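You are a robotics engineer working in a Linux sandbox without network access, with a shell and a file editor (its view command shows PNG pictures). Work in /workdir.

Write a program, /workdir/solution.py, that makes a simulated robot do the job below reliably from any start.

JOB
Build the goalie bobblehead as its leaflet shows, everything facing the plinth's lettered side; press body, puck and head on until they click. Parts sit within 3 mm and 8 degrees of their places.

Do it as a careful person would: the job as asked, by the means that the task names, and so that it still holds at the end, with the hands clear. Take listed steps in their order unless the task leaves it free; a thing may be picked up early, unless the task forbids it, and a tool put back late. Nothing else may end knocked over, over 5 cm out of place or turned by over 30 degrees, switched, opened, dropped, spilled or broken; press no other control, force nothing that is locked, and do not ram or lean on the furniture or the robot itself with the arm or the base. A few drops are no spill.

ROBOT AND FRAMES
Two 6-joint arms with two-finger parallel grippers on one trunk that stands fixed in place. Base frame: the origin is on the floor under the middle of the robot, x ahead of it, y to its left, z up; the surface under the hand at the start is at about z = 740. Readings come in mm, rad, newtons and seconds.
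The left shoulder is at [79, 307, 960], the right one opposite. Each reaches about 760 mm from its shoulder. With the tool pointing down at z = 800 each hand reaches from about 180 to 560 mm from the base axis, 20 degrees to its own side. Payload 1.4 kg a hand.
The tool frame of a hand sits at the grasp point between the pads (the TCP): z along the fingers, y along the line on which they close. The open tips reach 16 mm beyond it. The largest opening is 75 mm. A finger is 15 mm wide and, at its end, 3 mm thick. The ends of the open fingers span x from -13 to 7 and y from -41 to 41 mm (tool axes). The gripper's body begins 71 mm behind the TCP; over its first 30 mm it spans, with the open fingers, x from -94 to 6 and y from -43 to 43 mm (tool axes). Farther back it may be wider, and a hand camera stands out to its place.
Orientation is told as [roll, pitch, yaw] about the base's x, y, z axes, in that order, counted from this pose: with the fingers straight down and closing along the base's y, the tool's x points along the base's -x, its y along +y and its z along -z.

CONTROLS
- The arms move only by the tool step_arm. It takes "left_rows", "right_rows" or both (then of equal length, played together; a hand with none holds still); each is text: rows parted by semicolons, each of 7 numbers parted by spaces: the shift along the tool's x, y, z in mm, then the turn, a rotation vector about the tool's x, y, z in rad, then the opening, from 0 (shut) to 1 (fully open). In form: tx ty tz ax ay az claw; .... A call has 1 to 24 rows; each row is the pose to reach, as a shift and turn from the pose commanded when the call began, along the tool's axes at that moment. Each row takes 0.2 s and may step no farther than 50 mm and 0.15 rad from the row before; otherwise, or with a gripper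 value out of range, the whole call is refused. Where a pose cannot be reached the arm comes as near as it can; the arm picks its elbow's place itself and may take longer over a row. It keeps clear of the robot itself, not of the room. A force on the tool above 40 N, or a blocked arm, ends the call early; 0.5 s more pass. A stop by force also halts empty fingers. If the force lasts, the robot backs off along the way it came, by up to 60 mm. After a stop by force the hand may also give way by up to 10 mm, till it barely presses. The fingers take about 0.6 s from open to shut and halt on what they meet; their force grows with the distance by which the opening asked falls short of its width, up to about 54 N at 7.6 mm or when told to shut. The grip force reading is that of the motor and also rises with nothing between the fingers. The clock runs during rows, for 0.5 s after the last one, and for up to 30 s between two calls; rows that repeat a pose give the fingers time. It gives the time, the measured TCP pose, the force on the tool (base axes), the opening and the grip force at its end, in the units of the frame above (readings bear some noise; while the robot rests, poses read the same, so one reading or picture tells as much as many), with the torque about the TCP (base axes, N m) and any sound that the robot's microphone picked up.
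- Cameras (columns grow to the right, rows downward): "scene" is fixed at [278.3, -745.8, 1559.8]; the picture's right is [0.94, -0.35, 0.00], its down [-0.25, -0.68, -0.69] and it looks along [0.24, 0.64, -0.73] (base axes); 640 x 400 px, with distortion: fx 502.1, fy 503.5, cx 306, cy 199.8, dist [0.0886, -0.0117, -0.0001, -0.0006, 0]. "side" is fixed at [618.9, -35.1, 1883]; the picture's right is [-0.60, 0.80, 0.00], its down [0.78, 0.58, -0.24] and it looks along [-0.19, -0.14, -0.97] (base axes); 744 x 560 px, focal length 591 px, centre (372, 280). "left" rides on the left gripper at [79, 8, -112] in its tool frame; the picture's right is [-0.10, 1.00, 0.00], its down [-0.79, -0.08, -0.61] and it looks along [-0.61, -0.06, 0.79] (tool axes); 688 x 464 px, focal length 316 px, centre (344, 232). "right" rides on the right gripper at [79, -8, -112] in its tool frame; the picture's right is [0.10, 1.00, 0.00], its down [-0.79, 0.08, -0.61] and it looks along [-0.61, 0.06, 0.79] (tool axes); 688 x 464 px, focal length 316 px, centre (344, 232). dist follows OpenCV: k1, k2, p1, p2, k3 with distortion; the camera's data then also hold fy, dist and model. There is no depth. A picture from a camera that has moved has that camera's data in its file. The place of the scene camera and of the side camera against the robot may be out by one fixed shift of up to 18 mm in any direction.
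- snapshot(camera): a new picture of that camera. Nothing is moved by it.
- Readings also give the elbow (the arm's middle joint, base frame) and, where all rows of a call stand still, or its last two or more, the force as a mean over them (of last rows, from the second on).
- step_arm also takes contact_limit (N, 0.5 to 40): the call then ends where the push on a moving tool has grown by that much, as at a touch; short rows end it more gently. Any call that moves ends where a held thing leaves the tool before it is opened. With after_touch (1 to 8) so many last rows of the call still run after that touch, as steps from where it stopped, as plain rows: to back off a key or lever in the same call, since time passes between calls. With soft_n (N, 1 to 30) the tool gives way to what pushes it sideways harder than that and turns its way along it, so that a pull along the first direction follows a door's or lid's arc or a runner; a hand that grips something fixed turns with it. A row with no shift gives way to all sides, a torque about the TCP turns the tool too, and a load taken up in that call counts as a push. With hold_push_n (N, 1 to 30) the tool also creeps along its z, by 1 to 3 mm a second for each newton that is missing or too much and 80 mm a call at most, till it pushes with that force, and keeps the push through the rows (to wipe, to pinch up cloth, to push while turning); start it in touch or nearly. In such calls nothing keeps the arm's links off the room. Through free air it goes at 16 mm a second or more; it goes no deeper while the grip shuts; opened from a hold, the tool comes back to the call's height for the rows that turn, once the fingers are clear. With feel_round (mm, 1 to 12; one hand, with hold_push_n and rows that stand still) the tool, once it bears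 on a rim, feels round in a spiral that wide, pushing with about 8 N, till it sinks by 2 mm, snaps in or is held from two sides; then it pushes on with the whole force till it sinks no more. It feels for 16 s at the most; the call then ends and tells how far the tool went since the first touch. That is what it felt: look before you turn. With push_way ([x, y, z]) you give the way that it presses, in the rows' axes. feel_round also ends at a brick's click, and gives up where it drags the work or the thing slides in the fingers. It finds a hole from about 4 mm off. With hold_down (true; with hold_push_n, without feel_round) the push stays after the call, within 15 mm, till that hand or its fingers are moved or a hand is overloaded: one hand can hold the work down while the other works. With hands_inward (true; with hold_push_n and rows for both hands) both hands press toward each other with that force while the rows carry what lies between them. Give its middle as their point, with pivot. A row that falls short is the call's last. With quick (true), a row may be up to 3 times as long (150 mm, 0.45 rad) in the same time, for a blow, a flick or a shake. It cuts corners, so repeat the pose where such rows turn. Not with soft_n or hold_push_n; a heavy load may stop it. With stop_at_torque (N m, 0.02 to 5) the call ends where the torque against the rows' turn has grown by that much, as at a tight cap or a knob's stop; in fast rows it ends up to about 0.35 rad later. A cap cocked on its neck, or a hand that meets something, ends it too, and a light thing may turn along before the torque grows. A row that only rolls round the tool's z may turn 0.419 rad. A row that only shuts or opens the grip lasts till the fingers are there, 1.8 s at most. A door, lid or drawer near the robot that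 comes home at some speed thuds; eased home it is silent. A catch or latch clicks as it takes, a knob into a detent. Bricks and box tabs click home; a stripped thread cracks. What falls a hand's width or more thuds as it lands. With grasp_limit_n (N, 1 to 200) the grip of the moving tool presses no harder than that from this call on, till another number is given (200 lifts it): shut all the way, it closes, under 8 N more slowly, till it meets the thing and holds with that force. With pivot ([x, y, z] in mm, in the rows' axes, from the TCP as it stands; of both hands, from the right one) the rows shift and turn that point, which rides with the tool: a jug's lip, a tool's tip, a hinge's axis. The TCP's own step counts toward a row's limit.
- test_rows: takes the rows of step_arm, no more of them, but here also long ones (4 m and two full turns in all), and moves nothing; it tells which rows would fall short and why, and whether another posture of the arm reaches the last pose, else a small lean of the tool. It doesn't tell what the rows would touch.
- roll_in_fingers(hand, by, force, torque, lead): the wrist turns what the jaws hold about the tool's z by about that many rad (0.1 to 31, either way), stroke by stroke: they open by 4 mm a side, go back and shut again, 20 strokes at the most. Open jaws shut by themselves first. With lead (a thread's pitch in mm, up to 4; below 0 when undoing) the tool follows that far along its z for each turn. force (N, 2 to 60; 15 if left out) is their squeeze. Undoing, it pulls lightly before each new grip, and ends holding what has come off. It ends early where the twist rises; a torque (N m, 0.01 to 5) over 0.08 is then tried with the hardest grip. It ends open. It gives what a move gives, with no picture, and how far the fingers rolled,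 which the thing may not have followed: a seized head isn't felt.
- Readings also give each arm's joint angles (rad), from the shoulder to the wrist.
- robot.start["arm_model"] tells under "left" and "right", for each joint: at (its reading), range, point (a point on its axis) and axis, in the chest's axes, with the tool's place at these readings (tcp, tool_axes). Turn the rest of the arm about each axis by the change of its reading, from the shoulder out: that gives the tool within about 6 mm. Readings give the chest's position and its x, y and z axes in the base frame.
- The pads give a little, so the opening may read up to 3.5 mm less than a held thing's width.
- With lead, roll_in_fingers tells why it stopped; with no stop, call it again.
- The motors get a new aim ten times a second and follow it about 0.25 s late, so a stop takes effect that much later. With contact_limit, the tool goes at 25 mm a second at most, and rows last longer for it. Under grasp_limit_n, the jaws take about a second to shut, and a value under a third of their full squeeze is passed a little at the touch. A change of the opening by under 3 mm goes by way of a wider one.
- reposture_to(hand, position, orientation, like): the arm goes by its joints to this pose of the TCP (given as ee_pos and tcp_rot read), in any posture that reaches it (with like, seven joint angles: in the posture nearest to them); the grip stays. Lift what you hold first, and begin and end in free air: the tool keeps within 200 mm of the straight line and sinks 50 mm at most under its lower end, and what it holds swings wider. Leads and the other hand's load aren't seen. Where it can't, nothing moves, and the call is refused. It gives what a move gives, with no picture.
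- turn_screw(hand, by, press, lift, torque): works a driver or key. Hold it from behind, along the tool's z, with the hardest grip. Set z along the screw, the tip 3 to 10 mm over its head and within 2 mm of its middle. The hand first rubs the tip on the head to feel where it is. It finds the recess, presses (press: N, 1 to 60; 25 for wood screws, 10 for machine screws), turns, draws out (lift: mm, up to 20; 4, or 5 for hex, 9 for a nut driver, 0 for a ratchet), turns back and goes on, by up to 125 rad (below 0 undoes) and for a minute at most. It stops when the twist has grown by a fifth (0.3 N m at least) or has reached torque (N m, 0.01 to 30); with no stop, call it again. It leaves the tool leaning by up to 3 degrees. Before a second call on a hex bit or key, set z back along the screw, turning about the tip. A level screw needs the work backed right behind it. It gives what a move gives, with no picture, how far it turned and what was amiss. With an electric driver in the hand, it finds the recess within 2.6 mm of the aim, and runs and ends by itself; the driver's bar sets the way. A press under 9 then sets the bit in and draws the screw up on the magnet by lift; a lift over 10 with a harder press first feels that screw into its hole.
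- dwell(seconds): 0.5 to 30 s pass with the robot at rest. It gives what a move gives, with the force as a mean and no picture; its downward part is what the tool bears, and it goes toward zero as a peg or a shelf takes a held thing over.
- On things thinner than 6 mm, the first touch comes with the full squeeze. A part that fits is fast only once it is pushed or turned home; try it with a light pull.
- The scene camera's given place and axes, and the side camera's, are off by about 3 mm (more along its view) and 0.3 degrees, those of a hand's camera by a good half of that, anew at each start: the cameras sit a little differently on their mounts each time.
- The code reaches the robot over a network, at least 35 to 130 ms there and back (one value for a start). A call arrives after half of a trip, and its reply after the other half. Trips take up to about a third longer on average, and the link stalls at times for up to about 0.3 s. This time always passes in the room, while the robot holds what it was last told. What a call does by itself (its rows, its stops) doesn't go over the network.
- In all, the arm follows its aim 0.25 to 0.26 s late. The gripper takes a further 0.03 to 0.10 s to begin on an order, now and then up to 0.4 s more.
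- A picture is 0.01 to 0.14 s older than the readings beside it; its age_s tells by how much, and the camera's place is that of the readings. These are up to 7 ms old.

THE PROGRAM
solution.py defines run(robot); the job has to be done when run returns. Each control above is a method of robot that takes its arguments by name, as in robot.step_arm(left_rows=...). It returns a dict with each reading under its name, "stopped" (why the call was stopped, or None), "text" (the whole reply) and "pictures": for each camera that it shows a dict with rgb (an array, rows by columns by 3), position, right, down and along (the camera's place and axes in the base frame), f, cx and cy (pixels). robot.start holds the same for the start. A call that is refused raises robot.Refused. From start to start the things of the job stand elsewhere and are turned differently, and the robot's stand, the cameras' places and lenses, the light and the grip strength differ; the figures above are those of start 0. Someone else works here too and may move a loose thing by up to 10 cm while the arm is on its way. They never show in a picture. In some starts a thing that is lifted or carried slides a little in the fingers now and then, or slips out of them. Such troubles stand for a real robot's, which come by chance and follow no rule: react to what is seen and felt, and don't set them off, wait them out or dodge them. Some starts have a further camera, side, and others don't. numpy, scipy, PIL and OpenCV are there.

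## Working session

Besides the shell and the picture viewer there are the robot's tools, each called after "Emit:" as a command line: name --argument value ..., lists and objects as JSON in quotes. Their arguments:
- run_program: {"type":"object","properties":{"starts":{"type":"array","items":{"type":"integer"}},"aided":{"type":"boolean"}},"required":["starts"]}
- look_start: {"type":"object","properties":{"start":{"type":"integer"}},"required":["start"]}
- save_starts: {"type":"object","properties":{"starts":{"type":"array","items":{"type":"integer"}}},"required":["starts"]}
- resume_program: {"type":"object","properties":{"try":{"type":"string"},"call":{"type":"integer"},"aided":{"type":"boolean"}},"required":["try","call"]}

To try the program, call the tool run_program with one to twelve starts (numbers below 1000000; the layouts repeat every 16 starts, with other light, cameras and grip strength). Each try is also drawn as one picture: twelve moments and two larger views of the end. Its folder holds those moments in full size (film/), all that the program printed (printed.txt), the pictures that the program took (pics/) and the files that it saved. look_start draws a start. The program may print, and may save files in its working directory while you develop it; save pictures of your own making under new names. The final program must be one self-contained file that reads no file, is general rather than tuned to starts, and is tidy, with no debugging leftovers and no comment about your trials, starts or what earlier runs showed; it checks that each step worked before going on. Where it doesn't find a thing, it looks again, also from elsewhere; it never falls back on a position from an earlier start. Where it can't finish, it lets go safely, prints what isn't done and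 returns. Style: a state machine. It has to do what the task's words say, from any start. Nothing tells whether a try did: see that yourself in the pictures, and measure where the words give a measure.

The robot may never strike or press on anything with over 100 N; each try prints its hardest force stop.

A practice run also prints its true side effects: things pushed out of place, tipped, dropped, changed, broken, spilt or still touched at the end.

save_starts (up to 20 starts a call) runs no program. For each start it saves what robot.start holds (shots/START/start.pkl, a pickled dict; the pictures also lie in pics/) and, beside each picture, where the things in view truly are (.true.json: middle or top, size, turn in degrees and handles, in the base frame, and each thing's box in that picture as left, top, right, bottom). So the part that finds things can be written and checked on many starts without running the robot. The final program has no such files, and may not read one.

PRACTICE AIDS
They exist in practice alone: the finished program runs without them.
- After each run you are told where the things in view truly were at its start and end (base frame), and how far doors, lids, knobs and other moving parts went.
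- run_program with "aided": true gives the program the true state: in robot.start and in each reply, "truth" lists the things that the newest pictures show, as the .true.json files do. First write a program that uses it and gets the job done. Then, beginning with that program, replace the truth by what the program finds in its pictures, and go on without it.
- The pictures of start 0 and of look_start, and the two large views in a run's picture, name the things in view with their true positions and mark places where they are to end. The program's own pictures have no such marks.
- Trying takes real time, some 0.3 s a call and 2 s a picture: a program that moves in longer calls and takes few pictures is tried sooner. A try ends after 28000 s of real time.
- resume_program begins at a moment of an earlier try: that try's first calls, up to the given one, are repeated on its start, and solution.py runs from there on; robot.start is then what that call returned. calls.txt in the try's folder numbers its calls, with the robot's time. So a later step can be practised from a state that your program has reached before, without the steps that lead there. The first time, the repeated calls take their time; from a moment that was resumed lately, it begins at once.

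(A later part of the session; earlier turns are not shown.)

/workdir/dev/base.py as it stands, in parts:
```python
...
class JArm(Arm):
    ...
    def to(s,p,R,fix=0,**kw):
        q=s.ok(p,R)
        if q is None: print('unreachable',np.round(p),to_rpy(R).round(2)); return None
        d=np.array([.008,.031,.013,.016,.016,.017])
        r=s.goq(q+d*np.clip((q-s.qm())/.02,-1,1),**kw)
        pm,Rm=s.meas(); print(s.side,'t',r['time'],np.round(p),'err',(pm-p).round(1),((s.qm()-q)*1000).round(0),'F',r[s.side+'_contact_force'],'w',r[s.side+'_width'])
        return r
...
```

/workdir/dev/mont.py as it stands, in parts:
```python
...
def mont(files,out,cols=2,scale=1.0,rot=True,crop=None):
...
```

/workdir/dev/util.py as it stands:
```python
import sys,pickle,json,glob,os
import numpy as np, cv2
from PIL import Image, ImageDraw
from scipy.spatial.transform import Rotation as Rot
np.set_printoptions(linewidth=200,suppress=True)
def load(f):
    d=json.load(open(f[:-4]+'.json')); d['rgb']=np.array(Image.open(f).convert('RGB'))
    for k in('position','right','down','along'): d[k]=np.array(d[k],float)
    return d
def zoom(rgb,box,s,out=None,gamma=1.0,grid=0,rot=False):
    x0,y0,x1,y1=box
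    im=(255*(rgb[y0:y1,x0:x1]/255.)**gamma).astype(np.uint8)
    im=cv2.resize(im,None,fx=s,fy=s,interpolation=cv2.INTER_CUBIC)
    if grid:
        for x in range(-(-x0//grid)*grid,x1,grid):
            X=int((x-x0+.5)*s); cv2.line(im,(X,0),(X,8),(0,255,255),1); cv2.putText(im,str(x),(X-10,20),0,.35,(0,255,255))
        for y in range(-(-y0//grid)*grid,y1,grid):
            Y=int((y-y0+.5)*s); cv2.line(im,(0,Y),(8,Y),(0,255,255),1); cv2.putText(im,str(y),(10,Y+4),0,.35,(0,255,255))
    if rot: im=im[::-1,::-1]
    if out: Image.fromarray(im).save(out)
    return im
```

Emit:
run_program --starts '[14,9]' --aided true

```text
start 14: the program ran to its end; ended at 92 s after 58 calls; force stops 0; side effects: none; picture: runs/006_start14/film.png
truly, at the start (base frame, mm): backdrop board middle [561.0, -355.0, 791.0], turned -75.0 degrees; goalie stick middle [534.0, -255.0, 787.0], turned -75.0 degrees; goalie body middle [338.0, -200.0, 786.0], turned -72.0 degrees; tiny puck middle [420.0, -228.0, 745.0], turned -153.0 degrees; polar bear head middle [492.0, 113.0, 772.0], turned 174.0 degrees; neck spring middle [343.0, -199.0, 855.0], turned to -0.0 degrees (shut 0.0, open 10.0); slotted rest middle [549.0, -308.0, 748.0], turned -75.0 degrees; bobblehead plinth middle [505.0, -100.0, 752.0], turned -90.0 degrees; yellow button cap middle [480.0, 220.0, 749.0], turned -90.0 degrees; blue battery middle [480.0, 288.0, 765.0], turned -90.0 degrees; battery cover middle [560.0, 200.0, 758.0], turned -90.0 degrees; blue battery middle [545.0, 288.0, 765.0], turned -90.0 degrees; thumb nut middle [480.0, 350.0, 747.0], turned -90.0 degrees
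truly, at the end (base frame, mm): backdrop board middle [560.0, -355.0, 791.0], turned -74.0 degrees; goalie stick middle [529.0, -257.0, 787.0], turned -74.0 degrees; goalie body middle [338.0, -200.0, 786.0], turned -72.0 degrees; tiny puck middle [420.0, -228.0, 745.0], turned -153.0 degrees; polar bear head middle [492.0, 113.0, 772.0], turned 174.0 degrees; neck spring middle [343.0, -199.0, 855.0], turned to -0.0 degrees (shut 0.0, open 10.0); slotted rest middle [548.0, -309.0, 748.0], turned -74.0 degrees; yellow button cap middle [480.0, 220.0, 749.0], turned -90.0 degrees; bobblehead plinth middle [505.0, -100.0, 752.0], turned -90.0 degrees; blue battery middle [545.0, 288.0, 765.0], turned -90.0 degrees; goal light base middle [520.0, 537.0, 769.0], turned -90.0 degrees; battery cover middle [560.0, 200.0, 758.0], turned -90.0 degrees
truly, parts that move: neck spring turns from 0 (shut) to 10 (open) degrees: -0 at the start, -0 to -0 on the way, -0 at the end
.7 2.1] [-2. -1. -8.  4. -5. -1.] F [4.6, 3.1, 1.4] w 75.2
right t 34.1 [ 380 -120  960] err [ 0.9  0.8 -3.3] [ 1. 10.  0. -5. -1.  2.] F [-4.8, -0.5, -1.7] w 75.2
left t 38.2 [250 350 980] err [-1.6  0.9  5. ] [ -7. -13. -10.  14.  -2.  -5.] F [3.4, -1.1, 0.9] w 75.1
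right t 41.4 [ 338. -200.  980.] err [ 0.7 -1.2  2.9] [-1. -6. -5.  3.  6.  0.] F [4.0, 1.9, 2.1] w 75.2
right t 43.3 [ 351. -194.  900.] err [-2.8 -0.3 -4.4] [ 0. 15.  3.  4. -2. -1.] F [-3.0, -0.1, -0.7] w 75.2
right t 45.6 [ 319. -194.  870.] err [1.3 1.  2.9] [  4. -11.  -0.  -2.   5.   4.] F [3.8, 0.8, 0.0] w 75.2
right t 48.2 [ 320. -209.  870.] err [ 0.3  1.2 -1. ] [ 1.  5. -1. -4. -6. -1.] F [1.2, 2.1, 0.6] w 75.2
right t 51.3 [ 337. -232.  866.] err [-4.1 -2.  -5. ] [-4. 13.  7.  3.  3. -5.] F [-3.8, 1.7, 0.1] w 75.2
right t 53.9 [ 313. -230.  851.] err [2.3 0.7 3.7] [  5. -10.  -7.   4.   4.   6.] F [2.4, 1.0, -0.6] w 75.2
right t 56.5 [ 300. -207.  851.] err [1.5 0.5 4.1] [  0. -17.  -2.   4.   2.   4.] F [2.4, 1.0, 0.6] w 75.2
right t 59.1 [ 305. -181.  851.] err [-3.6 -2.1 -6.6] [ 1. 17. 11. -8. -3. -3.] F [-0.6, -4.3, -1.0] w 75.2
right t 61.2 [ 317. -169.  863.] err [-3.3 -1.8 -5.2] [ 2. 17.  3.  5.  1.  2.] F [-2.2, -2.3, -0.6] w 75.2
right t 63.2 [ 335. -174.  868.] err [-3.4 -0.7 -5.1] [ 4. 13.  6.  1.  0.  8.] F [-3.9, -1.4, -1.3] w 75.2
right t 66.6 [ 300 -300  980] err [-2.3  0.5  2.5] [  0. -15.   5.   4.  -2.   2.] F [-0.5, 0.3, -2.8] w 75.2
right t 69.5 [ 498. -258.  849.] err [-2.8  0.7 -7.4] [ 1. 17. -3. 10. -2.  2.] F [0.4, 0.7, 2.8] w 75.2
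right t 71.5 [ 526. -250.  859.] err [-2.7 -0.6 -4.6] [1. 8. 3. 4. 7. 6.] F [-6.1, -1.2, 0.0] w 75.2
right t 74.3 [ 518. -266.  856.] err [ 0.1 -0.4  0.2] [-1. -0. -0.  0.  0.  1.] F [4.0, 0.1, -1.1] w 75.2
right t 77.7 [ 520. -241.  856.] err [-0.1  1.4 -0.6] [ 4.  1.  2. -3.  3.  1.] F [5.7, 1.0, -0.7] w 75.2
unreachable [ 555. -243.  892.] [0.   0.14 0.26]
right t 80.4 [ 525. -358.  853.] err [-1.4 -1.2 -0. ] [-4. -2.  0.  7. -2. -3.] F [3.3, -0.7, -1.2] w 75.2
right t 82.5 [ 553. -350.  863.] err [-1.4  0.7 -3.9] [ 3.  8. -0.  3.  8.  3.] F [-6.7, 0.5, -0.8] w 75.2
right t 85.2 [ 545. -366.  860.] err [0.4 0.4 2.5] [ 2. -6. -1.  1.  4.  5.] F [-3.0, 0.2, 0.1] w 75.2
right t 89.2 [ 547. -341.  860.] err [-0.1  0.3 -0.8] [ 1.  1.  2. -2.  2.  0.] F [6.9, 0.0, -1.2] w 75.2
unreachable [ 582. -343.  896.] [0.   0.14 0.26]
right t 92.3 [ 300 -300  980] err [-0.6  0.7  3.6] [  0. -15.  -1.   2.  -5.  -5.] F [3.7, -0.4, 1.2] w 75.2

start 9: the program ran to its end; ended at 52 s after 36 calls; force stops 0; side effects: none; picture: runs/006_start9/film.png
truly, at the start (base frame, mm): backdrop board middle [546.0, -523.0, 791.0], turned -99.0 degrees; goalie stick middle [562.0, -421.0, 787.0], turned -99.0 degrees; goalie body middle [397.0, -146.0, 786.0], turned -17.0 degrees; tiny puck middle [521.0, -30.0, 745.0], turned -20.0 degrees; polar bear head middle [391.0, -328.0, 772.0], turned 30.0 degrees; neck spring middle [399.0, -141.0, 855.0], turned to -0.0 degrees (shut 0.0, open 10.0); slotted rest middle [553.0, -476.0, 748.0], turned -99.0 degrees; small cherry jar middle [15.0, -522.0, 773.0], turned 180.0 degrees; bobblehead plinth middle [555.0, -150.0, 752.0], turned -90.0 degrees; yellow button cap middle [530.0, 170.0, 749.0], turned -90.0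 degrees; blue battery middle [530.0, 238.0, 765.0], turned -90.0 degrees; battery cover middle [610.0, 150.0, 758.0], turned -90.0 degrees
truly, at the end (base frame, mm): backdrop board middle [543.0, -523.0, 791.0], turned -99.0 degrees; goalie stick middle [556.0, -420.0, 787.0], turned -99.0 degrees; goalie body middle [397.0, -146.0, 786.0], turned -17.0 degrees; tiny puck middle [521.0, -30.0, 745.0], turned -20.0 degrees; polar bear head middle [391.0, -328.0, 772.0], turned 30.0 degrees; neck spring middle [399.0, -141.0, 855.0], turned to -0.0 degrees (shut 0.0, open 10.0); thumb nut middle [530.0, 300.0, 747.0], turned -90.0 degrees; blue battery middle [530.0, 238.0, 765.0], turned -90.0 degrees; bobblehead plinth middle [555.0, -150.0, 752.0], turned -90.0 degrees; slotted rest middle [553.0, -476.0, 748.0], turned -99.0 degrees; yellow button cap middle [530.0, 170.0, 749.0], turned -90.0 degrees; goal light base middle [570.0, 487.0, 769.0], turned -90.0 degrees; small cherry jar middle [15.0, -522.0, 773.0], turned 180.0 degrees; thumb nut middle [595.0, 300.0, 747.0], turned -90.0 degrees; blue battery middle [595.0, 238.0, 765.0], turned -90.0 degrees
truly, parts that move: neck spring turns from 0 (shut) to 10 (open) degrees: -0 at the start, -0 to -0 on the way, -0 at the end
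left t 3.8 [250 350 980] err [-0.1  2.1  3.7] [ -4. -18.  -2.  -1.   7.  -6.] F [3.3, -0.2, 1.7] w 74.9
right t 6.6 [ 397. -146.  980.] err [-1.7  1.6 -5.4] [ 6. 16. -1.  6.  1.  5.] F [-5.1, -2.0, -2.4] w 74.9
unreachable [ 409. -137.  900.] [0.   0.22 0.  ]
right t 8.2 [ 377. -137.  870.] err [ 0.1 -0.8  1.6] [-2. -5. -1.  4.  2.  3.] F [5.1, 1.5, 0.2] w 74.9
right t 10.7 [ 377. -154.  870.] err [1.5 1.3 2.9] [ 1. -5. -5.  1. -2. -2.] F [3.7, 2.7, 0.3] w 74.9
right t 13.5 [ 394. -179.  866.] err [-3.9 -1.6 -5.9] [-2. 16.  3.  7. -0. -3.] F [-5.0, 0.2, -1.0] w 74.9
right t 15.9 [ 370. -175.  851.] err [1.  0.6 4.4] [  1. -12.  -4.   8.   1.   0.] F [3.2, 1.9, 0.8] w 74.9
right t 18.4 [ 358. -151.  851.] err [1.9 0.6 4.4] [ -3. -12.  -2.  -0.  -3.   3.] F [2.9, 0.2, -0.3] w 74.9
right t 20.8 [ 364. -124.  851.] err [-3.3 -2.2 -6.7] [-1. 13.  9. -5. -6. -5.] F [-2.1, -3.6, -0.7] w 74.9
right t 22.6 [ 377. -113.  863.] err [-3.2 -1.7 -5.7] [ 2. 11.  8. -1.  0.  1.] F [-4.0, -2.7, -0.4] w 74.9
right t 24.4 [ 397. -119.  868.] err [-3.3 -3.1 -5.5] [-4. 11.  7.  5. -3.  2.] F [-4.8, -3.1, -1.4] w 74.9
right t 27.6 [ 300 -300  980] err [-0.6 -0.1  4.1] [  1. -18.  -1.   1.   2.  -1.] F [2.5, 0.3, 1.0] w 74.9
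right t 30.8 [ 528. -406.  849.] err [-2.7  0.1 -6.3] [-1. 12.  1.  6. -1. -1.] F [0.3, 0.4, 1.4] w 74.9
right t 32.6 [ 557. -411.  858.] err [-2.1 -0.4 -4.9] [-2. 11. -2.  6.  1.  4.] F [-6.6, 1.4, 0.0] w 74.9
right t 35.1 [ 541. -423.  856.] err [-0.4 -0.6 -0.3] [-1.  2. -4.  6.  0. -6.] F [6.3, -2.0, 0.3] w 74.9
right t 38.3 [ 557. -401.  856.] err [-1.3 -0.2 -0.2] [-2. -3.  4.  1. -3.  1.] F [-1.6, -0.4, 1.0] w 74.9
unreachable [ 586. -416.  891.] [ 0.    0.14 -0.16]
right t 40.7 [ 512. -508.  853.] err [-1.2 -1.5  1.2] [-4. -4.  1.  3.  0. -2.] F [4.8, -1.6, -1.0] w 74.9
right t 42.6 [ 541. -513.  862.] err [-2.2  1.7 -5.3] [ 2.  5. 10. -1.  3. -2.] F [-8.2, 3.3, -1.7] w 74.9
right t 45.0 [ 525. -525.  860.] err [-0.2 -1.5 -0.7] [-2.  5. -8.  5.  4. -1.] F [5.1, -3.0, -0.4] w 74.9
right t 48.8 [ 541. -503.  860.] err [ 0.2 -0.2 -0.9] [-0.  4. -5.  3.  1.  1.] F [5.1, -2.6, -0.4] w 74.9
unreachable [ 570. -518.  895.] [ 0.    0.14 -0.16]
right t 51.6 [ 300 -300  980] err [-1.6  1.4  4. ] [  3. -25.   7.  -3.  -5.  -2.] F [3.0, -1.2, 2.0] w 74.9
```

```bash
cd /workdir; python3 - <<'EOF'
import sys; sys.path.insert(0,'dev')
from util import *; from mont import mont
start,log=pickle.load(open('runs/006_start14/log.pkl','rb'))
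print([e['tag'] for e in log])
mont([e['pic']['rgb'] for e in log if e['tag'][0]=='grip'],'/tmp/a.png',3,1.5,True,(170,0,540,330))
start,log9=pickle.load(open('runs/006_start9/log.pkl','rb'))
mont([e['pic']['rgb'] for e in log+log9 if e['tag'][0]=='body'][:15],'/tmp/b.png',5,1.9,True,(255,30,435,300))
mont([e['pic']['rgb'] for e in log+log9 if e['tag'][0] in('stick','backdrop')][:12],'/tmp/c.png',4,1.6,True,(215,0,475,260))
EOF
```

```text
[('grip', 0, 1), ('grip', 0, 0), ('shut',), ('grip', 1.57, 1), ('grip', 1.57, 0), ('shut',), ('grip', 2.3, 1), ('grip', -1.2, 1), ('body', 0, 80), ('body', 0, 50), ('body', 45, 50), ('body', 100, 40), ('body', 60, 25), ('body', 20, 25), ('body', -20, 25), ('body', -45, 35), ('body', -70, 45), ('stick', 0, 25), ('stick', 0, 50), ('stick', 40, 40), ('stick', -40, 40), ('backdrop', 0, 25), ('backdrop', 0, 50), ('backdrop', 40, 40), ('backdrop', -40, 40)]
```

View /tmp/a.png

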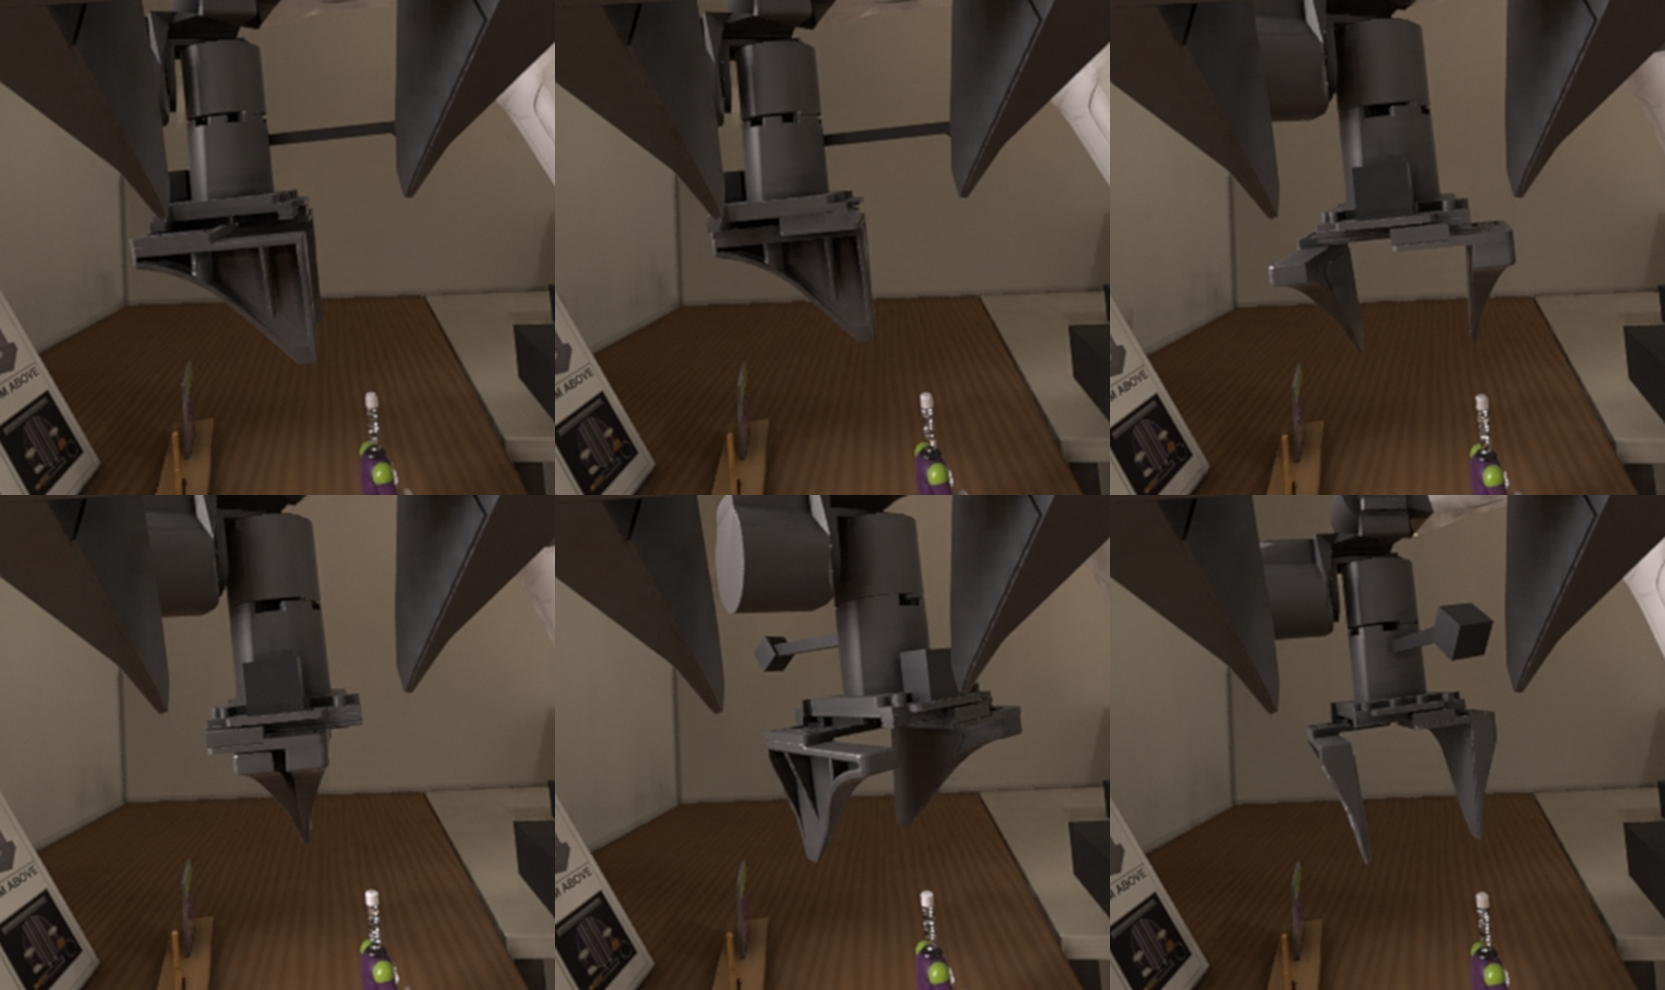

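View /tmp/b.png

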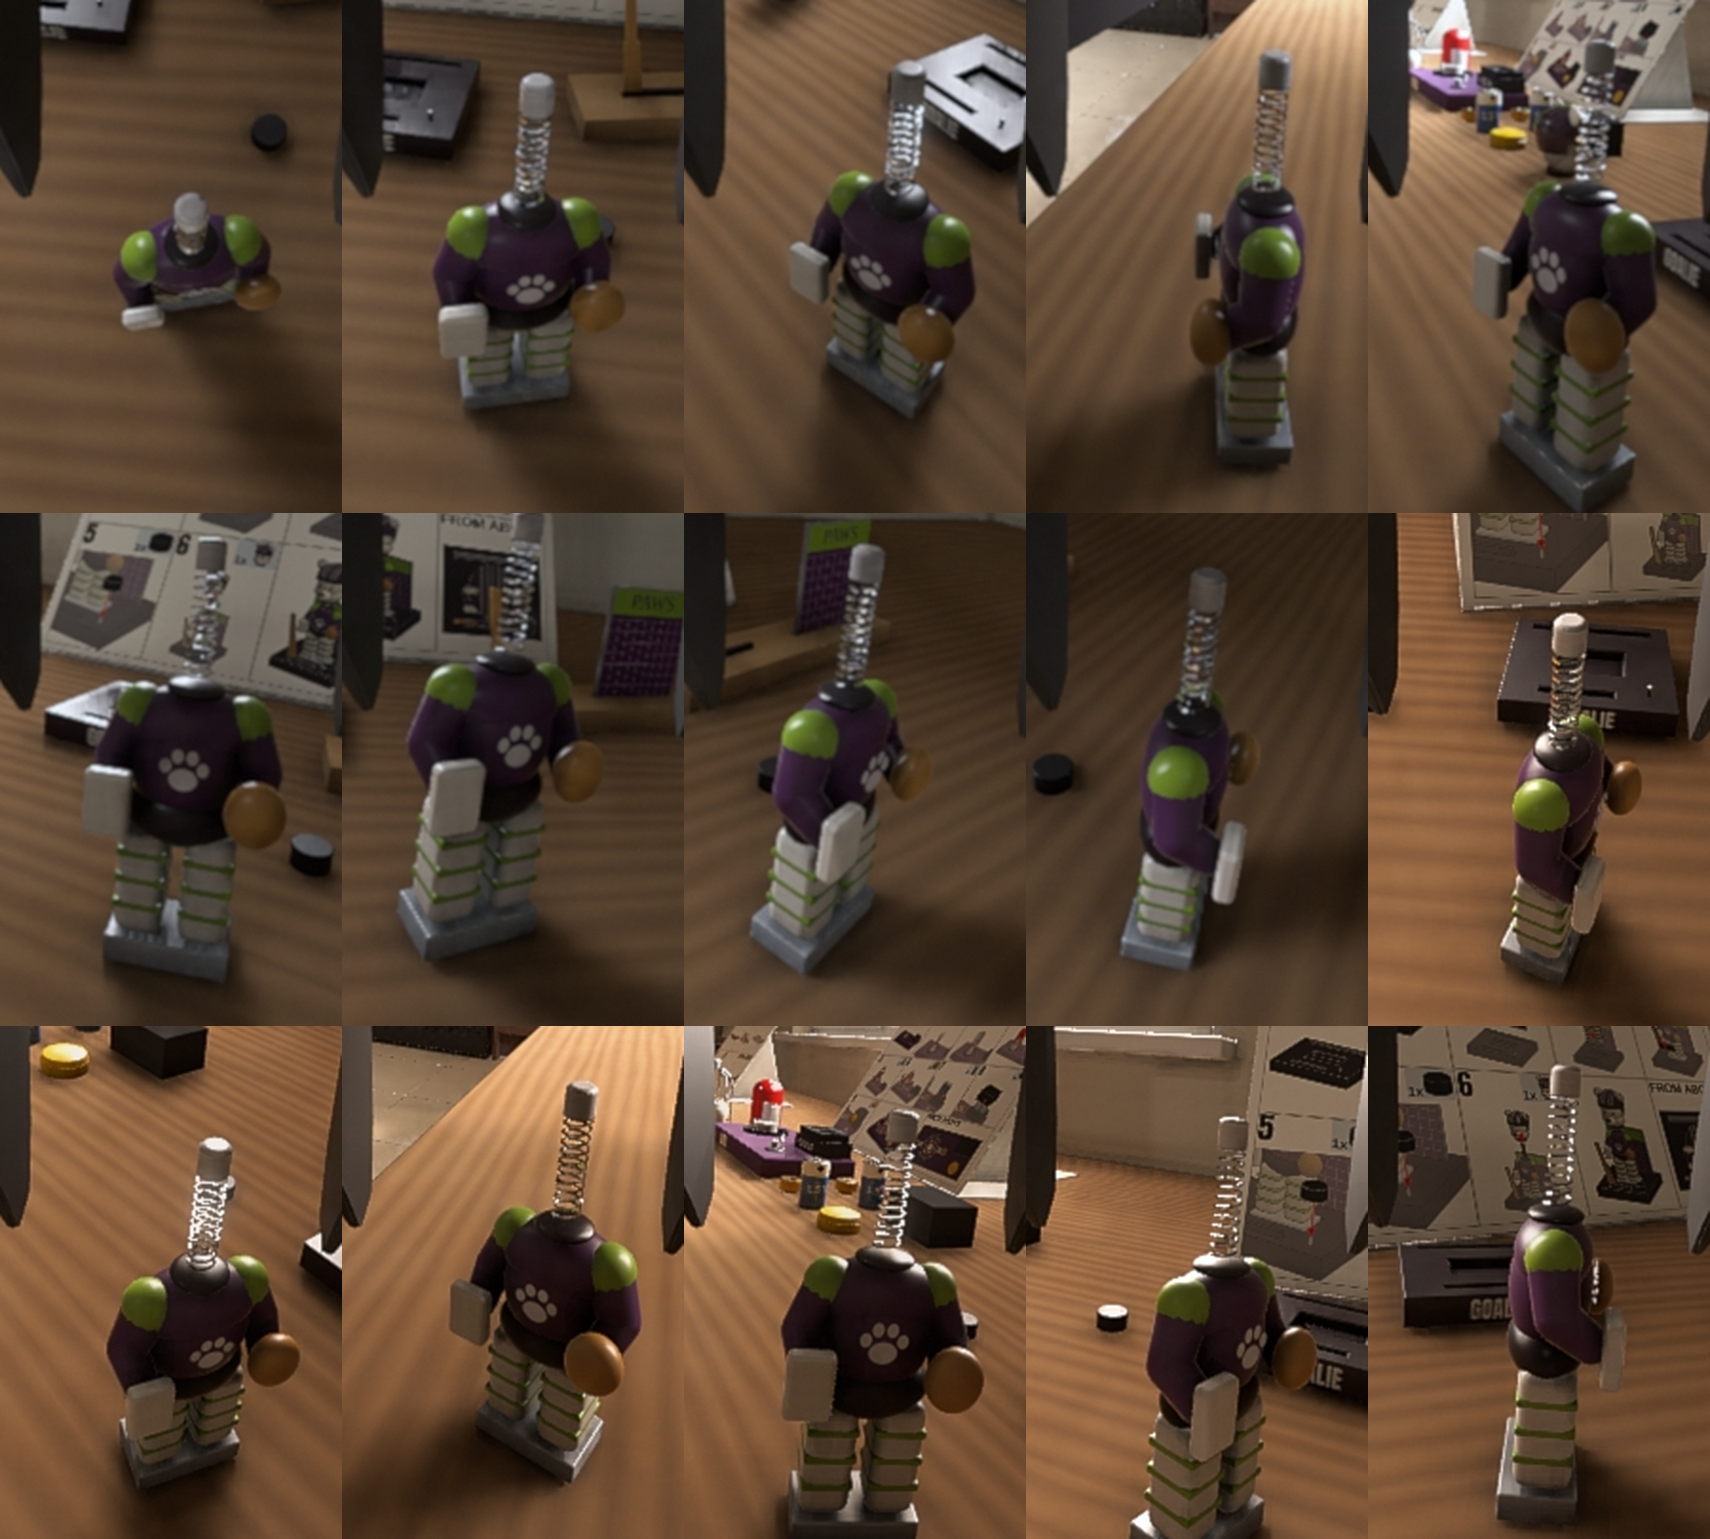

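View /tmp/c.png

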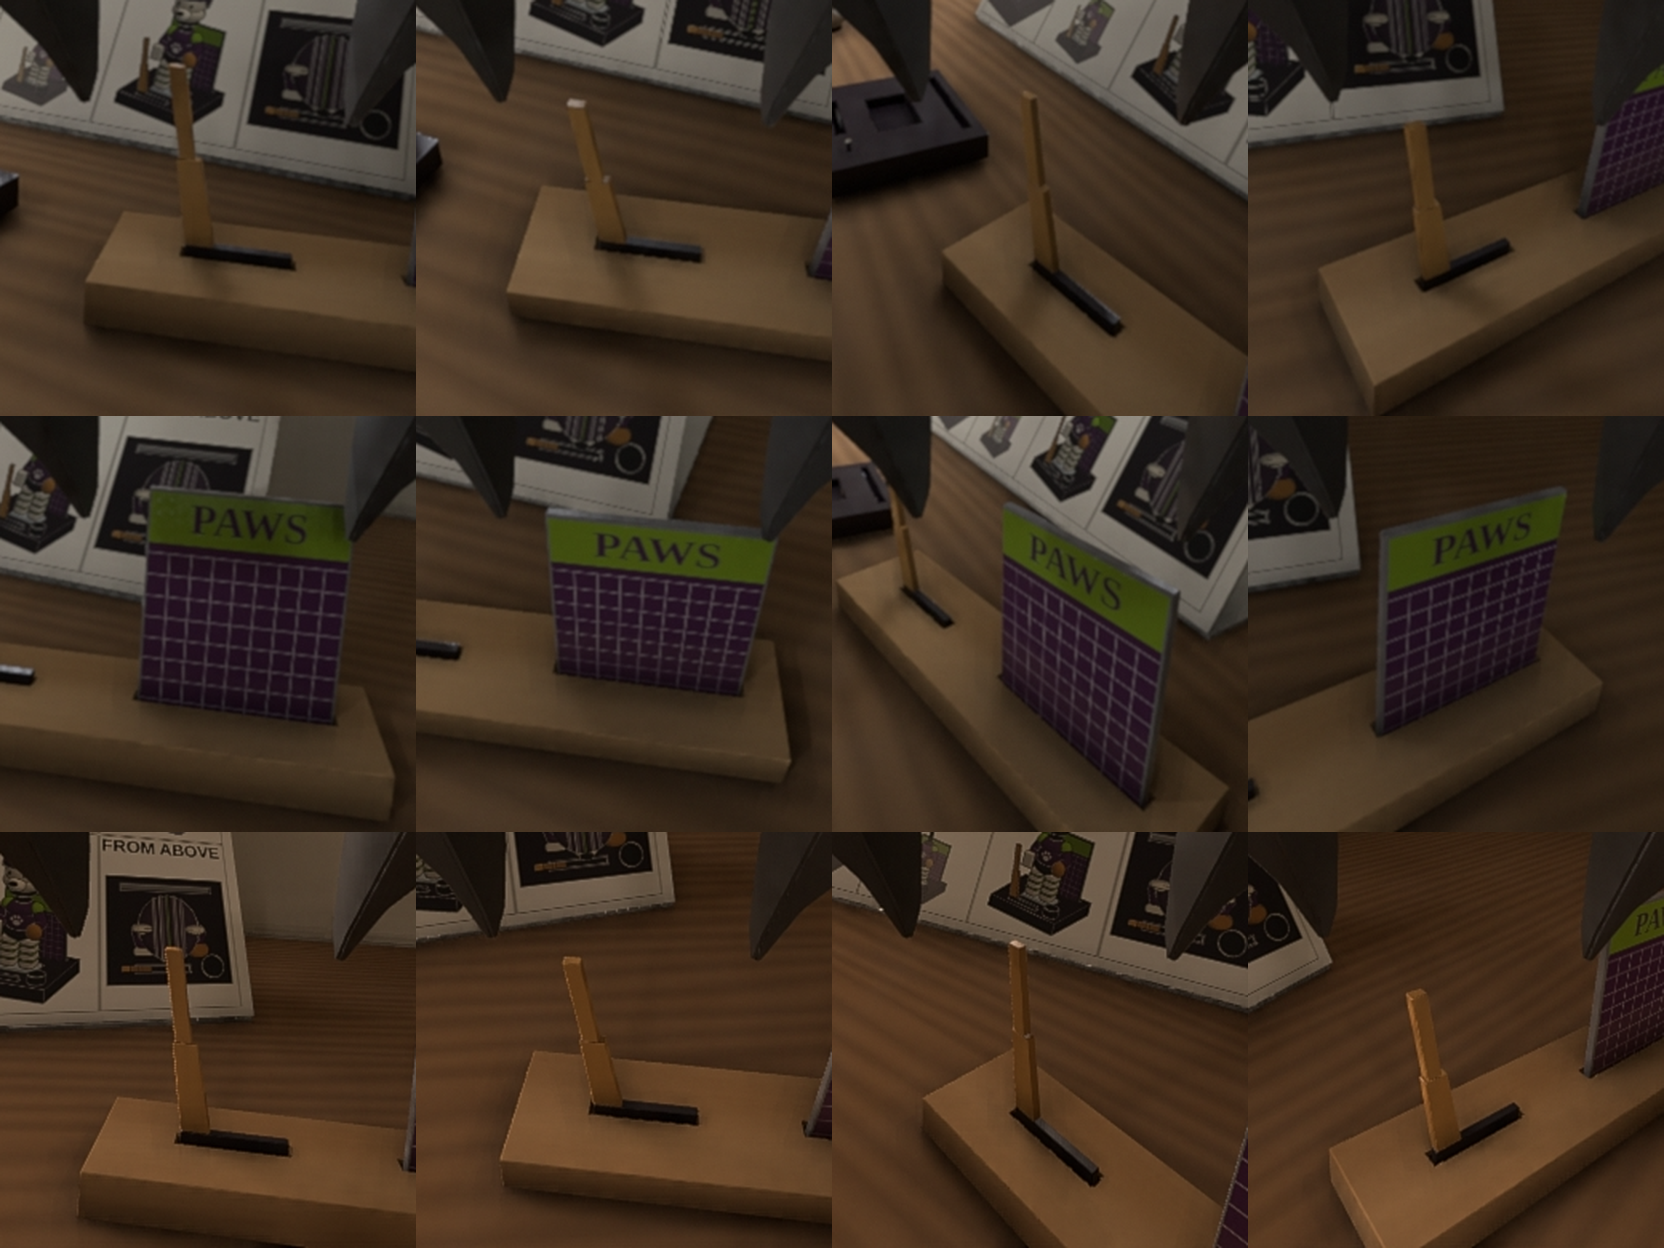

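```bash
cd /workdir; cat > dev/geo.py <<'EOF'
import numpy as np, cv2
from scipy.spatial.transform import Rotation as Rot

def unit(v):
    return v / np.maximum(np.linalg.norm(v, axis=-1, keepdims=True), 1e-12)

def turn(axis, degrees):
    return Rot.from_euler(axis, degrees, degrees=True).as_matrix()

def pose(p=(0, 0, 0), R=None):
    T = np.eye(4); T[:3, 3] = p
    if R is not None: T[:3, :3] = R
    return T

def inv(T):
    return pose(-T[:3, :3].T @ T[:3, 3], T[:3, :3].T)

def apply(T, X):
    return np.asarray(X) @ T[:3, :3].T + T[:3, 3]

def twist(v):
    return pose(v[:3], Rot.from_rotvec(v[3:]).as_matrix())

def untwist(T):
    return np.r_[T[:3, 3], Rot.from_matrix(T[:3, :3]).as_rotvec()]

BALL, BOX, DRUM = range(3)
def ball(m, c, r, R=np.eye(3)): return [(BALL, m, np.array(c, float), np.ones(3) * r, R)]
def box(m, c, r, R=np.eye(3)): return [(BOX, m, np.array(c, float), np.ones(3) * r, R)]
def drum(m, c, r, h, R=np.eye(3)): return [(DRUM, m, np.array(c, float), np.array([r, r, h], float), R)]
def rod(m, a, b, r, ends=True):
    a, b = np.array(a, float), np.array(b, float)
    z = unit(b - a); x = unit(np.cross([0.31, 0.73, 0.11], z))
    shaft = drum(m, (a + b) / 2, r, np.linalg.norm(b - a) / 2, np.c_[x, np.cross(z, x), z])
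    return shaft + (ball(m, a, r) + ball(m, b, r) if ends else [])

class Shape:
    def __init__(s, solids):
        s.kind = np.array([k[0] for k in solids]); s.mat = np.array([k[1] for k in solids])
        s.c = np.array([k[2] for k in solids]); s.half = np.array([k[3] for k in solids]); s.R = np.array([k[4] for k in solids])
        s.A = s.R * s.half[:, None, :]; s.B = np.linalg.inv(s.A)

    def cast(s, eye, rays):
        """Nearest hit of each ray: its parameter (inf for none), the solid and the face."""
        n = len(rays); best = np.full(n, np.inf); which = np.full(n, -1); face = np.zeros(n, int)
        length = np.linalg.norm(rays, axis=1); to = s.c - eye
        near = (to @ rays.T / length) ** 2 > ((to ** 2).sum(1) - np.where(s.kind == BALL, s.half.max(1) ** 2, (s.half ** 2).sum(1)))[:, None]
        for i, kind in enumerate(s.kind):
            k = np.flatnonzero(near[i])
            if not len(k): continue
            o = s.B[i] @ -to[i]; d = rays[k] @ s.B[i].T
            with np.errstate(divide='ignore', invalid='ignore'):
                m = (3, 0, 2)[kind]
                lo, hi, f = np.full(len(k), -np.inf), np.full(len(k), np.inf), np.zeros(len(k), int)
                if m:
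                    a, b = (d[:, :m] ** 2).sum(1), d[:, :m] @ o[:m]
                    root = np.sqrt(b * b - a * (o[:m] @ o[:m] - 1))
                    lo, hi = (-b - root) / a, (-b + root) / a
                for j in range(m, 3):
                    t1, t2 = (-1 - o[j]) / d[:, j], (1 - o[j]) / d[:, j]
                    t = np.minimum(t1, t2); f[t > lo] = j + 1
                    lo, hi = np.maximum(lo, t), np.minimum(hi, np.maximum(t1, t2))
                hit = (lo <= hi) & (lo > 0) & (lo < best[k])
            k = k[hit]; best[k], which[k], face[k] = lo[hit], i, f[hit]
        return best, which, face

    def outline(s, eye, step):
        """Points and tangents of every solid's rim as seen from the eye, about `step` apart."""
        U, V, I = [], [], []
        def add(i, u, v): U.append(u); V.append(np.broadcast_to(v, u.shape)); I.append(np.full(len(u), i))
        def line(i, a, b):
            n = int(np.linalg.norm((b - a) * s.half[i]) / step)
            if n: add(i, a + (b - a) * ((np.arange(n) + .5) / n)[:, None], b - a)
        def ring(i, c, x, y):
            n = max(6, int(np.pi * (np.linalg.norm(x * s.half[i]) + np.linalg.norm(y * s.half[i])) / step))
            t = (np.arange(n) * 2 * np.pi / n)[:, None]
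            add(i, c + x * np.cos(t) + y * np.sin(t), y * np.cos(t) - x * np.sin(t))
        E = np.eye(3)
        for i, kind in enumerate(s.kind):
            o = s.B[i] @ (eye - s.c[i])
            if kind == BALL:
                x = unit(np.cross(o, [.3, .5, .8])); r = np.sqrt(max(0, 1 - 1 / (o @ o)))
                ring(i, o / (o @ o), r * x, r * unit(np.cross(o, x)))
            elif kind == DRUM:
                for z in (-1, 1): ring(i, z * E[2], E[0], E[1])
                o[2] = 0
                if o @ o > 1:
                    for side in (-1, 1):
                        p = o / (o @ o) + side * np.sqrt(1 - 1 / (o @ o)) * unit(np.cross(E[2], o))
                        line(i, p - E[2], p + E[2])
            else:
                for j in range(3):
                    for a in (-1, 1):
                        for b in (-1, 1):
                            if a * o[j - 1] > 1 or b * o[j - 2] > 1:
                                p = a * E[j - 1] + b * E[j - 2]; line(i, p - E[j], p + E[j])
        U, V, I = np.concatenate(U), np.concatenate(V), np.concatenate(I)
        s.last = U, I
        return s.c[I] + np.einsum('nij,nj->ni', s.A[I], U), unit(np.einsum('nij,nj->ni', s.A[I], V)), I

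class View:
    def __init__(s, pic):
        rgb = np.ascontiguousarray(pic['rgb']); s.f = pic['f']; s.c = np.array([pic['cx'] - .5, pic['cy'] - .5])
        if 'dist' in pic:
            K = np.array([[s.f, 0, s.c[0]], [0, pic.get('fy', s.f), s.c[1]], [0, 0, 1]]); K2 = K.copy(); K2[1, 1] = s.f
            rgb = cv2.undistort(rgb, K, np.array(pic['dist'], float), None, K2)
        s.rgb = rgb; s.img = rgb.astype(np.float32); s.size = np.array(rgb.shape[1::-1])
        s.T = pose(pic['position'], Rot.from_matrix(np.c_[pic['right'], pic['down'], pic['along']]).as_matrix())
    def project(s, P): return P[..., :2] / P[..., 2:] * s.f + s.c
    def rays(s, uv): return np.c_[(uv - s.c) / s.f, np.ones(len(uv))]
    def inside(s, uv, m=2): return ((uv >= m) & (uv < s.size - 1 - m)).all(-1)

def sample(img, uv):
    uv = uv.astype(np.float32)
    return cv2.remap(img, uv[..., 0], uv[..., 1], cv2.INTER_LINEAR, borderMode=cv2.BORDER_REPLICATE)

def contour(view, shape, T, px=2.5):
    """Visible rim points of a shape at pose T (camera frame): model points, image normals, materials."""
    eye = inv(T)[:3, 3]
    X, V, I = shape.outline(eye, px * np.linalg.norm(eye - shape.c.mean(0)) / view.f)
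    P = apply(T, X); uv = view.project(P)
    t = unit(view.project(apply(T, X + .01 * V)) - uv); n = np.c_[t[:, 1], -t[:, 0]]
    k = np.flatnonzero(view.inside(uv) & (P[:, 2] > 20))
    k = k[shape.cast(eye, X[k] - eye)[0] > 1 - .4 / P[k, 2]]
    d, w, f = (a.reshape(2, -1) for a in shape.cast(eye, view.rays(np.r_[uv[k] - .7 * n[k], uv[k] + .7 * n[k]]) @ T[:3, :3]))
    m = np.where(w < 0, -1, shape.mat[w]); d = np.minimum(d, 1e4)
    keep = ((m[0] != m[1]) | ((w[0] == w[1]) & (f[0] != f[1]) & (w[0] >= 0))) & (w == I[k]).any(0)
    k = k[keep]
    return X[k], n[k], m[:, keep].T, k
EOF
cat > dev/models.py <<'EOF'
from geo import *
PURPLE,GREEN,WHITE,BLACK,GREY,ORANGE,WOOD,GLOSS,HOLE,STEEL,HAND=range(11)
BODY=dict(bz=10,lx=9.5,ly=0,lw=8,ld=9,lz=44,s0=19,s1=28,s2=37,so=1,pz=47,px=19,py=12,ph=8,tz=70,tx=21,ty=12,th=22,cz=91,cr=9,ch=2.5,
  sx=20,sz=81,sr=8,sh=8,ax=21,az=79,ar=6.5,ex=25,ey=-2,ez=61,hx=23,hy=-15,hz=54,hr=5.5,kx=-23,ky=-20,kz=54,kw=7.5,kd=2.5,kh=11,gx=23,gy=-18,gz=54,gw=9,gd=5,gh=10,nr=4.5,nh=5,nz=131)
def body(p):
    p=type('P',(),p); S=box(GREY,(0,0,p.bz/2),(20,12,p.bz/2))
    for s in(-1,1):
        S+=box(WHITE,(s*p.lx,p.ly,(p.lz+p.bz)/2),(p.lw,p.ld,(p.lz-p.bz)/2))
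        for z in(p.s0,p.s1,p.s2): S+=box(GREEN,(s*p.lx,p.ly,z),(p.lw+p.so,p.ld+p.so,.8))
        S+=ball(GREEN,(s*p.sx,0,p.sz),(p.sr,p.sr,p.sh))+rod(PURPLE,(s*p.ax,0,p.az),(s*p.ex,p.ey,p.ez),p.ar,False)+ball(PURPLE,(s*p.ex,p.ey,p.ez),p.ar)+rod(PURPLE,(s*p.ex,p.ey,p.ez),(s*p.hx,p.hy,p.hz),p.hr,False)
    S+=ball(BLACK,(0,0,p.pz),(p.px,p.py,p.ph))+ball(PURPLE,(0,0,p.tz),(p.tx,p.ty,p.th))+ball(BLACK,(0,0,p.cz),(p.cr,p.cr,p.ch))
    S+=box(WHITE,(p.kx,p.ky,p.kz),(p.kw,p.kd,p.kh))+ball(ORANGE,(p.gx,p.gy,p.gz),(p.gw,p.gd,p.gh))+drum(WHITE,(0,0,p.nz),p.nr,p.nh)
    return S
HEAD=dict(hy=1,hz=42,hx=23.5,hd=25,hh=17,ex=19,ey=1,ez=56.5,ew=7.5,ed=3,eh=7.5,fz=25,fx=21,fd=21,fh=20,my=-20,mz=17,mw=10,md=9,mh=8,ny=-28,nz=20,nw=4.5,nd=2.5,nh=3.2,cx=10,cy=-9,cz=16,cr=10,ix=8,iy=-18,iz=28,ir=2.2,so=.8,sr=1.3,a0=20,a1=160,kr=13,kh=3)
def head(p):
    p=type('P',(),p); S=ball(PURPLE,(0,p.hy,p.hz),(p.hx,p.hd,p.hh))+ball(WHITE,(0,0,p.fz),(p.fx,p.fd,p.fh))+ball(WHITE,(0,p.my,p.mz),(p.mw,p.md,p.mh))+ball(BLACK,(0,p.ny,p.nz),(p.nw,p.nd,p.nh))+drum(BLACK,(0,0,p.kh),p.kr,p.kh)
    for s in(-1,1): S+=ball(WHITE,(s*p.ex,p.ey,p.ez),(p.ew,p.ed,p.eh))+ball(WHITE,(s*p.cx,p.cy,p.cz),p.cr)+ball(BLACK,(s*p.ix,p.iy,p.iz),p.ir)
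    a=np.radians(np.linspace(p.a0,p.a1,9)); P=np.c_[0*a,p.hy-(p.hd+p.so)*np.cos(a),p.hz+(p.hh+p.so)*np.sin(a)]
    for u,v in zip(P,P[1:]): S+=rod(GREEN,u,v,p.sr,False)
    return S
EOF
cat > dev/fitdev.py <<'EOF'
import sys; sys.path.insert(0,'/workdir/dev')
from util import *; from geo import *; from models import *
def draw(view,shape,T,s=4,box=None,gamma=.6,rot=True,extra=None):
    X,n,m,k=contour(view,shape,T,1.5); uv=view.project(apply(T,X))
    if box is None:
        lo=np.maximum(uv.min(0)-12,0).astype(int); hi=np.minimum(uv.max(0)+12,view.size).astype(int); box=(*lo,*hi)
    im=zoom(view.rgb,box,s,gamma=gamma).copy()
    for u in (uv-box[:2]+.5)*s-.5: cv2.circle(im,(int(round(u[0])),int(round(u[1]))),0 if s<4 else 1,(0,255,255),-1)
    return im[::-1,::-1] if rot else im
def tile(ims,out,cols):
    w=max(i.shape[1] for i in ims); h=max(i.shape[0] for i in ims)
    W=np.zeros((h*((len(ims)+cols-1)//cols),w*cols,3),np.uint8)
    for j,i in enumerate(ims): W[(j//cols)*h:(j//cols)*h+i.shape[0],(j%cols)*w:(j%cols)*w+i.shape[1]]=i
    Image.fromarray(W).save(out)
def edge_strength(view,uv,n,R,dt=.5):
    t=np.arange(-R-1,R+1.01,dt); p=sample(view.img,uv[:,None]+t[None,:,None]*n[:,None]); k=int(1/dt)
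    a,b=p[:,:-2*k],p[:,2*k:]; g=b-a; mean=(a+b)/2; L=mean.mean(-1,keepdims=True)+12
    u=unit(mean+5); along=(g*u).sum(-1,keepdims=True); perp=g-along*u
    return t[k:-k],np.sqrt((along**2).sum(-1)+9*(perp**2).sum(-1))/L[...,0]
def jac(view,T,X,n):
    P=apply(T,X); z=P[:,2:]; g=np.c_[n,-(n*P[:,:2]/z).sum(1)]*view.f/z; g=g@T[:3,:3]
    return np.c_[g,np.cross(X,g)]
def match(view,uv,n,R,sig):
    t,e=edge_strength(view,uv,n,R); pk=(e[:,1:-1]>=e[:,:-2])&(e[:,1:-1]>e[:,2:])
    sc=pk*e[:,1:-1]/(e[:,1:-1]+.5)*np.exp(-.5*(t[1:-1]/sig)**2); j=sc.argmax(1)+1; i=np.arange(len(uv))
    a,b,c=e[i,j-1],e[i,j],e[i,j+1]; d=t[j]+.5*np.clip((a-c)/(2*(a-2*b+c)-1e-9),-.5,.5)
    return d,sc.max(1)
def coarse(view,shape,T,R=25):
    X,n,m,k=contour(view,shape,T,2.5); uv=view.project(apply(T,X)); best=[]
    for dx in range(-R,R+1,2):
        for dy in range(-R,R+1,2):
            p=uv+[dx,dy]; q=sample(view.img,np.stack([p-1.5*n,p+1.5*n],1)); g=q[:,1]-q[:,0]; mean=q.mean(1); u=unit(mean+5); al=(g*u).sum(1); e=np.sqrt(al**2+9*((g**2).sum(1)-al**2).clip(0))/(mean.mean(1)+12)
            best.append(((e/(e+.6)).mean(),dx,dy))
    _,dx,dy=max(best); z=apply(T,X)[:,2].mean(); return pose(np.array([dx,dy,0])*z/view.f)@T
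def refine(view,shape,T,sigs=(5,4,3,2,1.5,1,1),mask=None):
    for sig in sigs:
        X,n,m,k=contour(view,shape,T); uv=view.project(apply(T,X)); d,w=match(view,uv,n,int(2.5*sig+1),sig); J=jac(view,T,X,n)
        if mask is not None: w=w*mask(uv)
        x=np.zeros(6)
        for _ in range(5):
            W=w/(1+((d-J@x)/(.6*sig))**2); x=np.linalg.solve(J.T@(W[:,None]*J)+np.diag([.02]*3+[100]*3)*sig,J.T@(W*d))
        T=T@twist(x)
    return T
def bundle(build,par,items,free,sigs=(3,2,2,1.5,1,1,1),prior=1.):
    par=dict(par); p0=np.array([par[k] for k in free],float)
    for sig in sigs:
        S=Shape(build(par)); dS=[Shape(build({**par,k:par[k]+.01})) for k in free]; rows=[]
        for it in items:
            v,T=it['v'],it['T']; X,n,m,k=contour(v,S,T); U,I=S.last[0][k],S.last[1][k]
            uv=v.project(apply(T,X)); d,w=match(v,uv,n,int(2.5*sig+1),sig); J=jac(v,T,X,n)
            if 'mask' in it: w=w*it['mask'](uv)
            G=np.array([((s.c[I]+np.einsum('nij,nj->ni',s.A[I],U)-X)*J[:,:3]).sum(1)/.01 for s in dS]).T
            rows.append((J,G,d,w))
        nf=len(free); N=nf+6*len(items); x=np.zeros(N)
        for _ in range(5):
            H=np.zeros((N,N)); b=np.zeros(N); H[:nf,:nf]+=prior*np.eye(nf); b[:nf]+=prior*.3*(p0-[par[k] for k in free]); res=[]
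            for i,(J,G,d,w) in enumerate(rows):
                ix=np.r_[np.arange(nf),nf+6*i+np.arange(6)]; A=np.c_[G,J]; r=d-A@x[ix]; W=w/(1+(r/(.6*sig))**2)
                H[np.ix_(ix,ix)]+=A.T@(W[:,None]*A)+np.diag([0]*nf+[.02]*3+[100]*3); b[ix]+=A.T@(W*d); res.append(np.median(abs(r)))
            x=np.linalg.solve(H,b)
        for k,v in zip(free,x): par[k]+=v
        for i,it in enumerate(items): it['T']=it['T']@twist(x[nf+6*i:nf+6*i+6])
    print(np.round(res,2)); print(','.join('%s=%.1f'%kv for kv in par.items()))
    return par
def truthpose(start,name,off=(0,0)):
    t=[t for t in start['truth'] if t['name']==name][0]; R=turn('z',t['yaw'])
    return pose(np.r_[t['centre'][:2],t['foot_top_z'][0]]+R@[*off,0],R)
EOF
cat > dev/fit_body.py <<'EOF'
from fitdev import *
items=[]; S=Shape(body(BODY))
for r in('006_start14','006_start9'):
    start,log=pickle.load(open(f'/workdir/runs/{r}/log.pkl','rb'))
    for e in log:
        if e['tag'][0]=='body':
            v=View(e['pic']); T=inv(v.T)@truthpose(start,'goalie body',(0,5.5)); T=refine(v,S,coarse(v,S,T,30)); items.append(dict(v=v,T=T))
par=bundle(body,BODY,items,[k for k in BODY if k!='nz'],sigs=(3,3,2,2,2,1.5,1.5,1,1,1))
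pickle.dump((par,items),open('/tmp/body.pkl','wb'))
S=Shape(body(par)); tile([draw(i['v'],S,i['T'],3) for i in items][:14],'/tmp/a.png',5)
EOF
cd dev; time python3 fit_body.py
```

```text
[0.46 0.5  0.52 0.47 0.39 0.47 0.45 0.48 0.52 0.47 0.43 0.43 0.44 0.4  0.41 0.47 0.44]
bz=9.5,lx=10.5,ly=-1.0,lw=7.0,ld=7.9,lz=46.7,s0=19.1,s1=28.1,s2=37.1,so=1.1,pz=49.9,px=19.0,py=12.5,ph=10.6,tz=70.6,tx=20.7,ty=13.3,th=22.9,cz=90.4,cr=8.8,ch=2.8,sx=16.2,sz=81.3,sr=8.4,sh=8.8,ax=18.4,az=79.1,ar=6.7,ex=23.4,ey=-2.9,ez=64.2,hx=21.3,hy=-16.1,hz=55.7,hr=5.3,kx=-21.3,ky=-17.9,kz=54.5,kw=7.0,kd=2.5,kh=12.9,gx=21.9,gy=-17.6,gz=57.6,gw=9.1,gd=3.7,gh=12.5,nr=4.5,nh=5.1,nz=131.0
real	0m7.183s
user	0m8.120s
sys	0m0.311s
```

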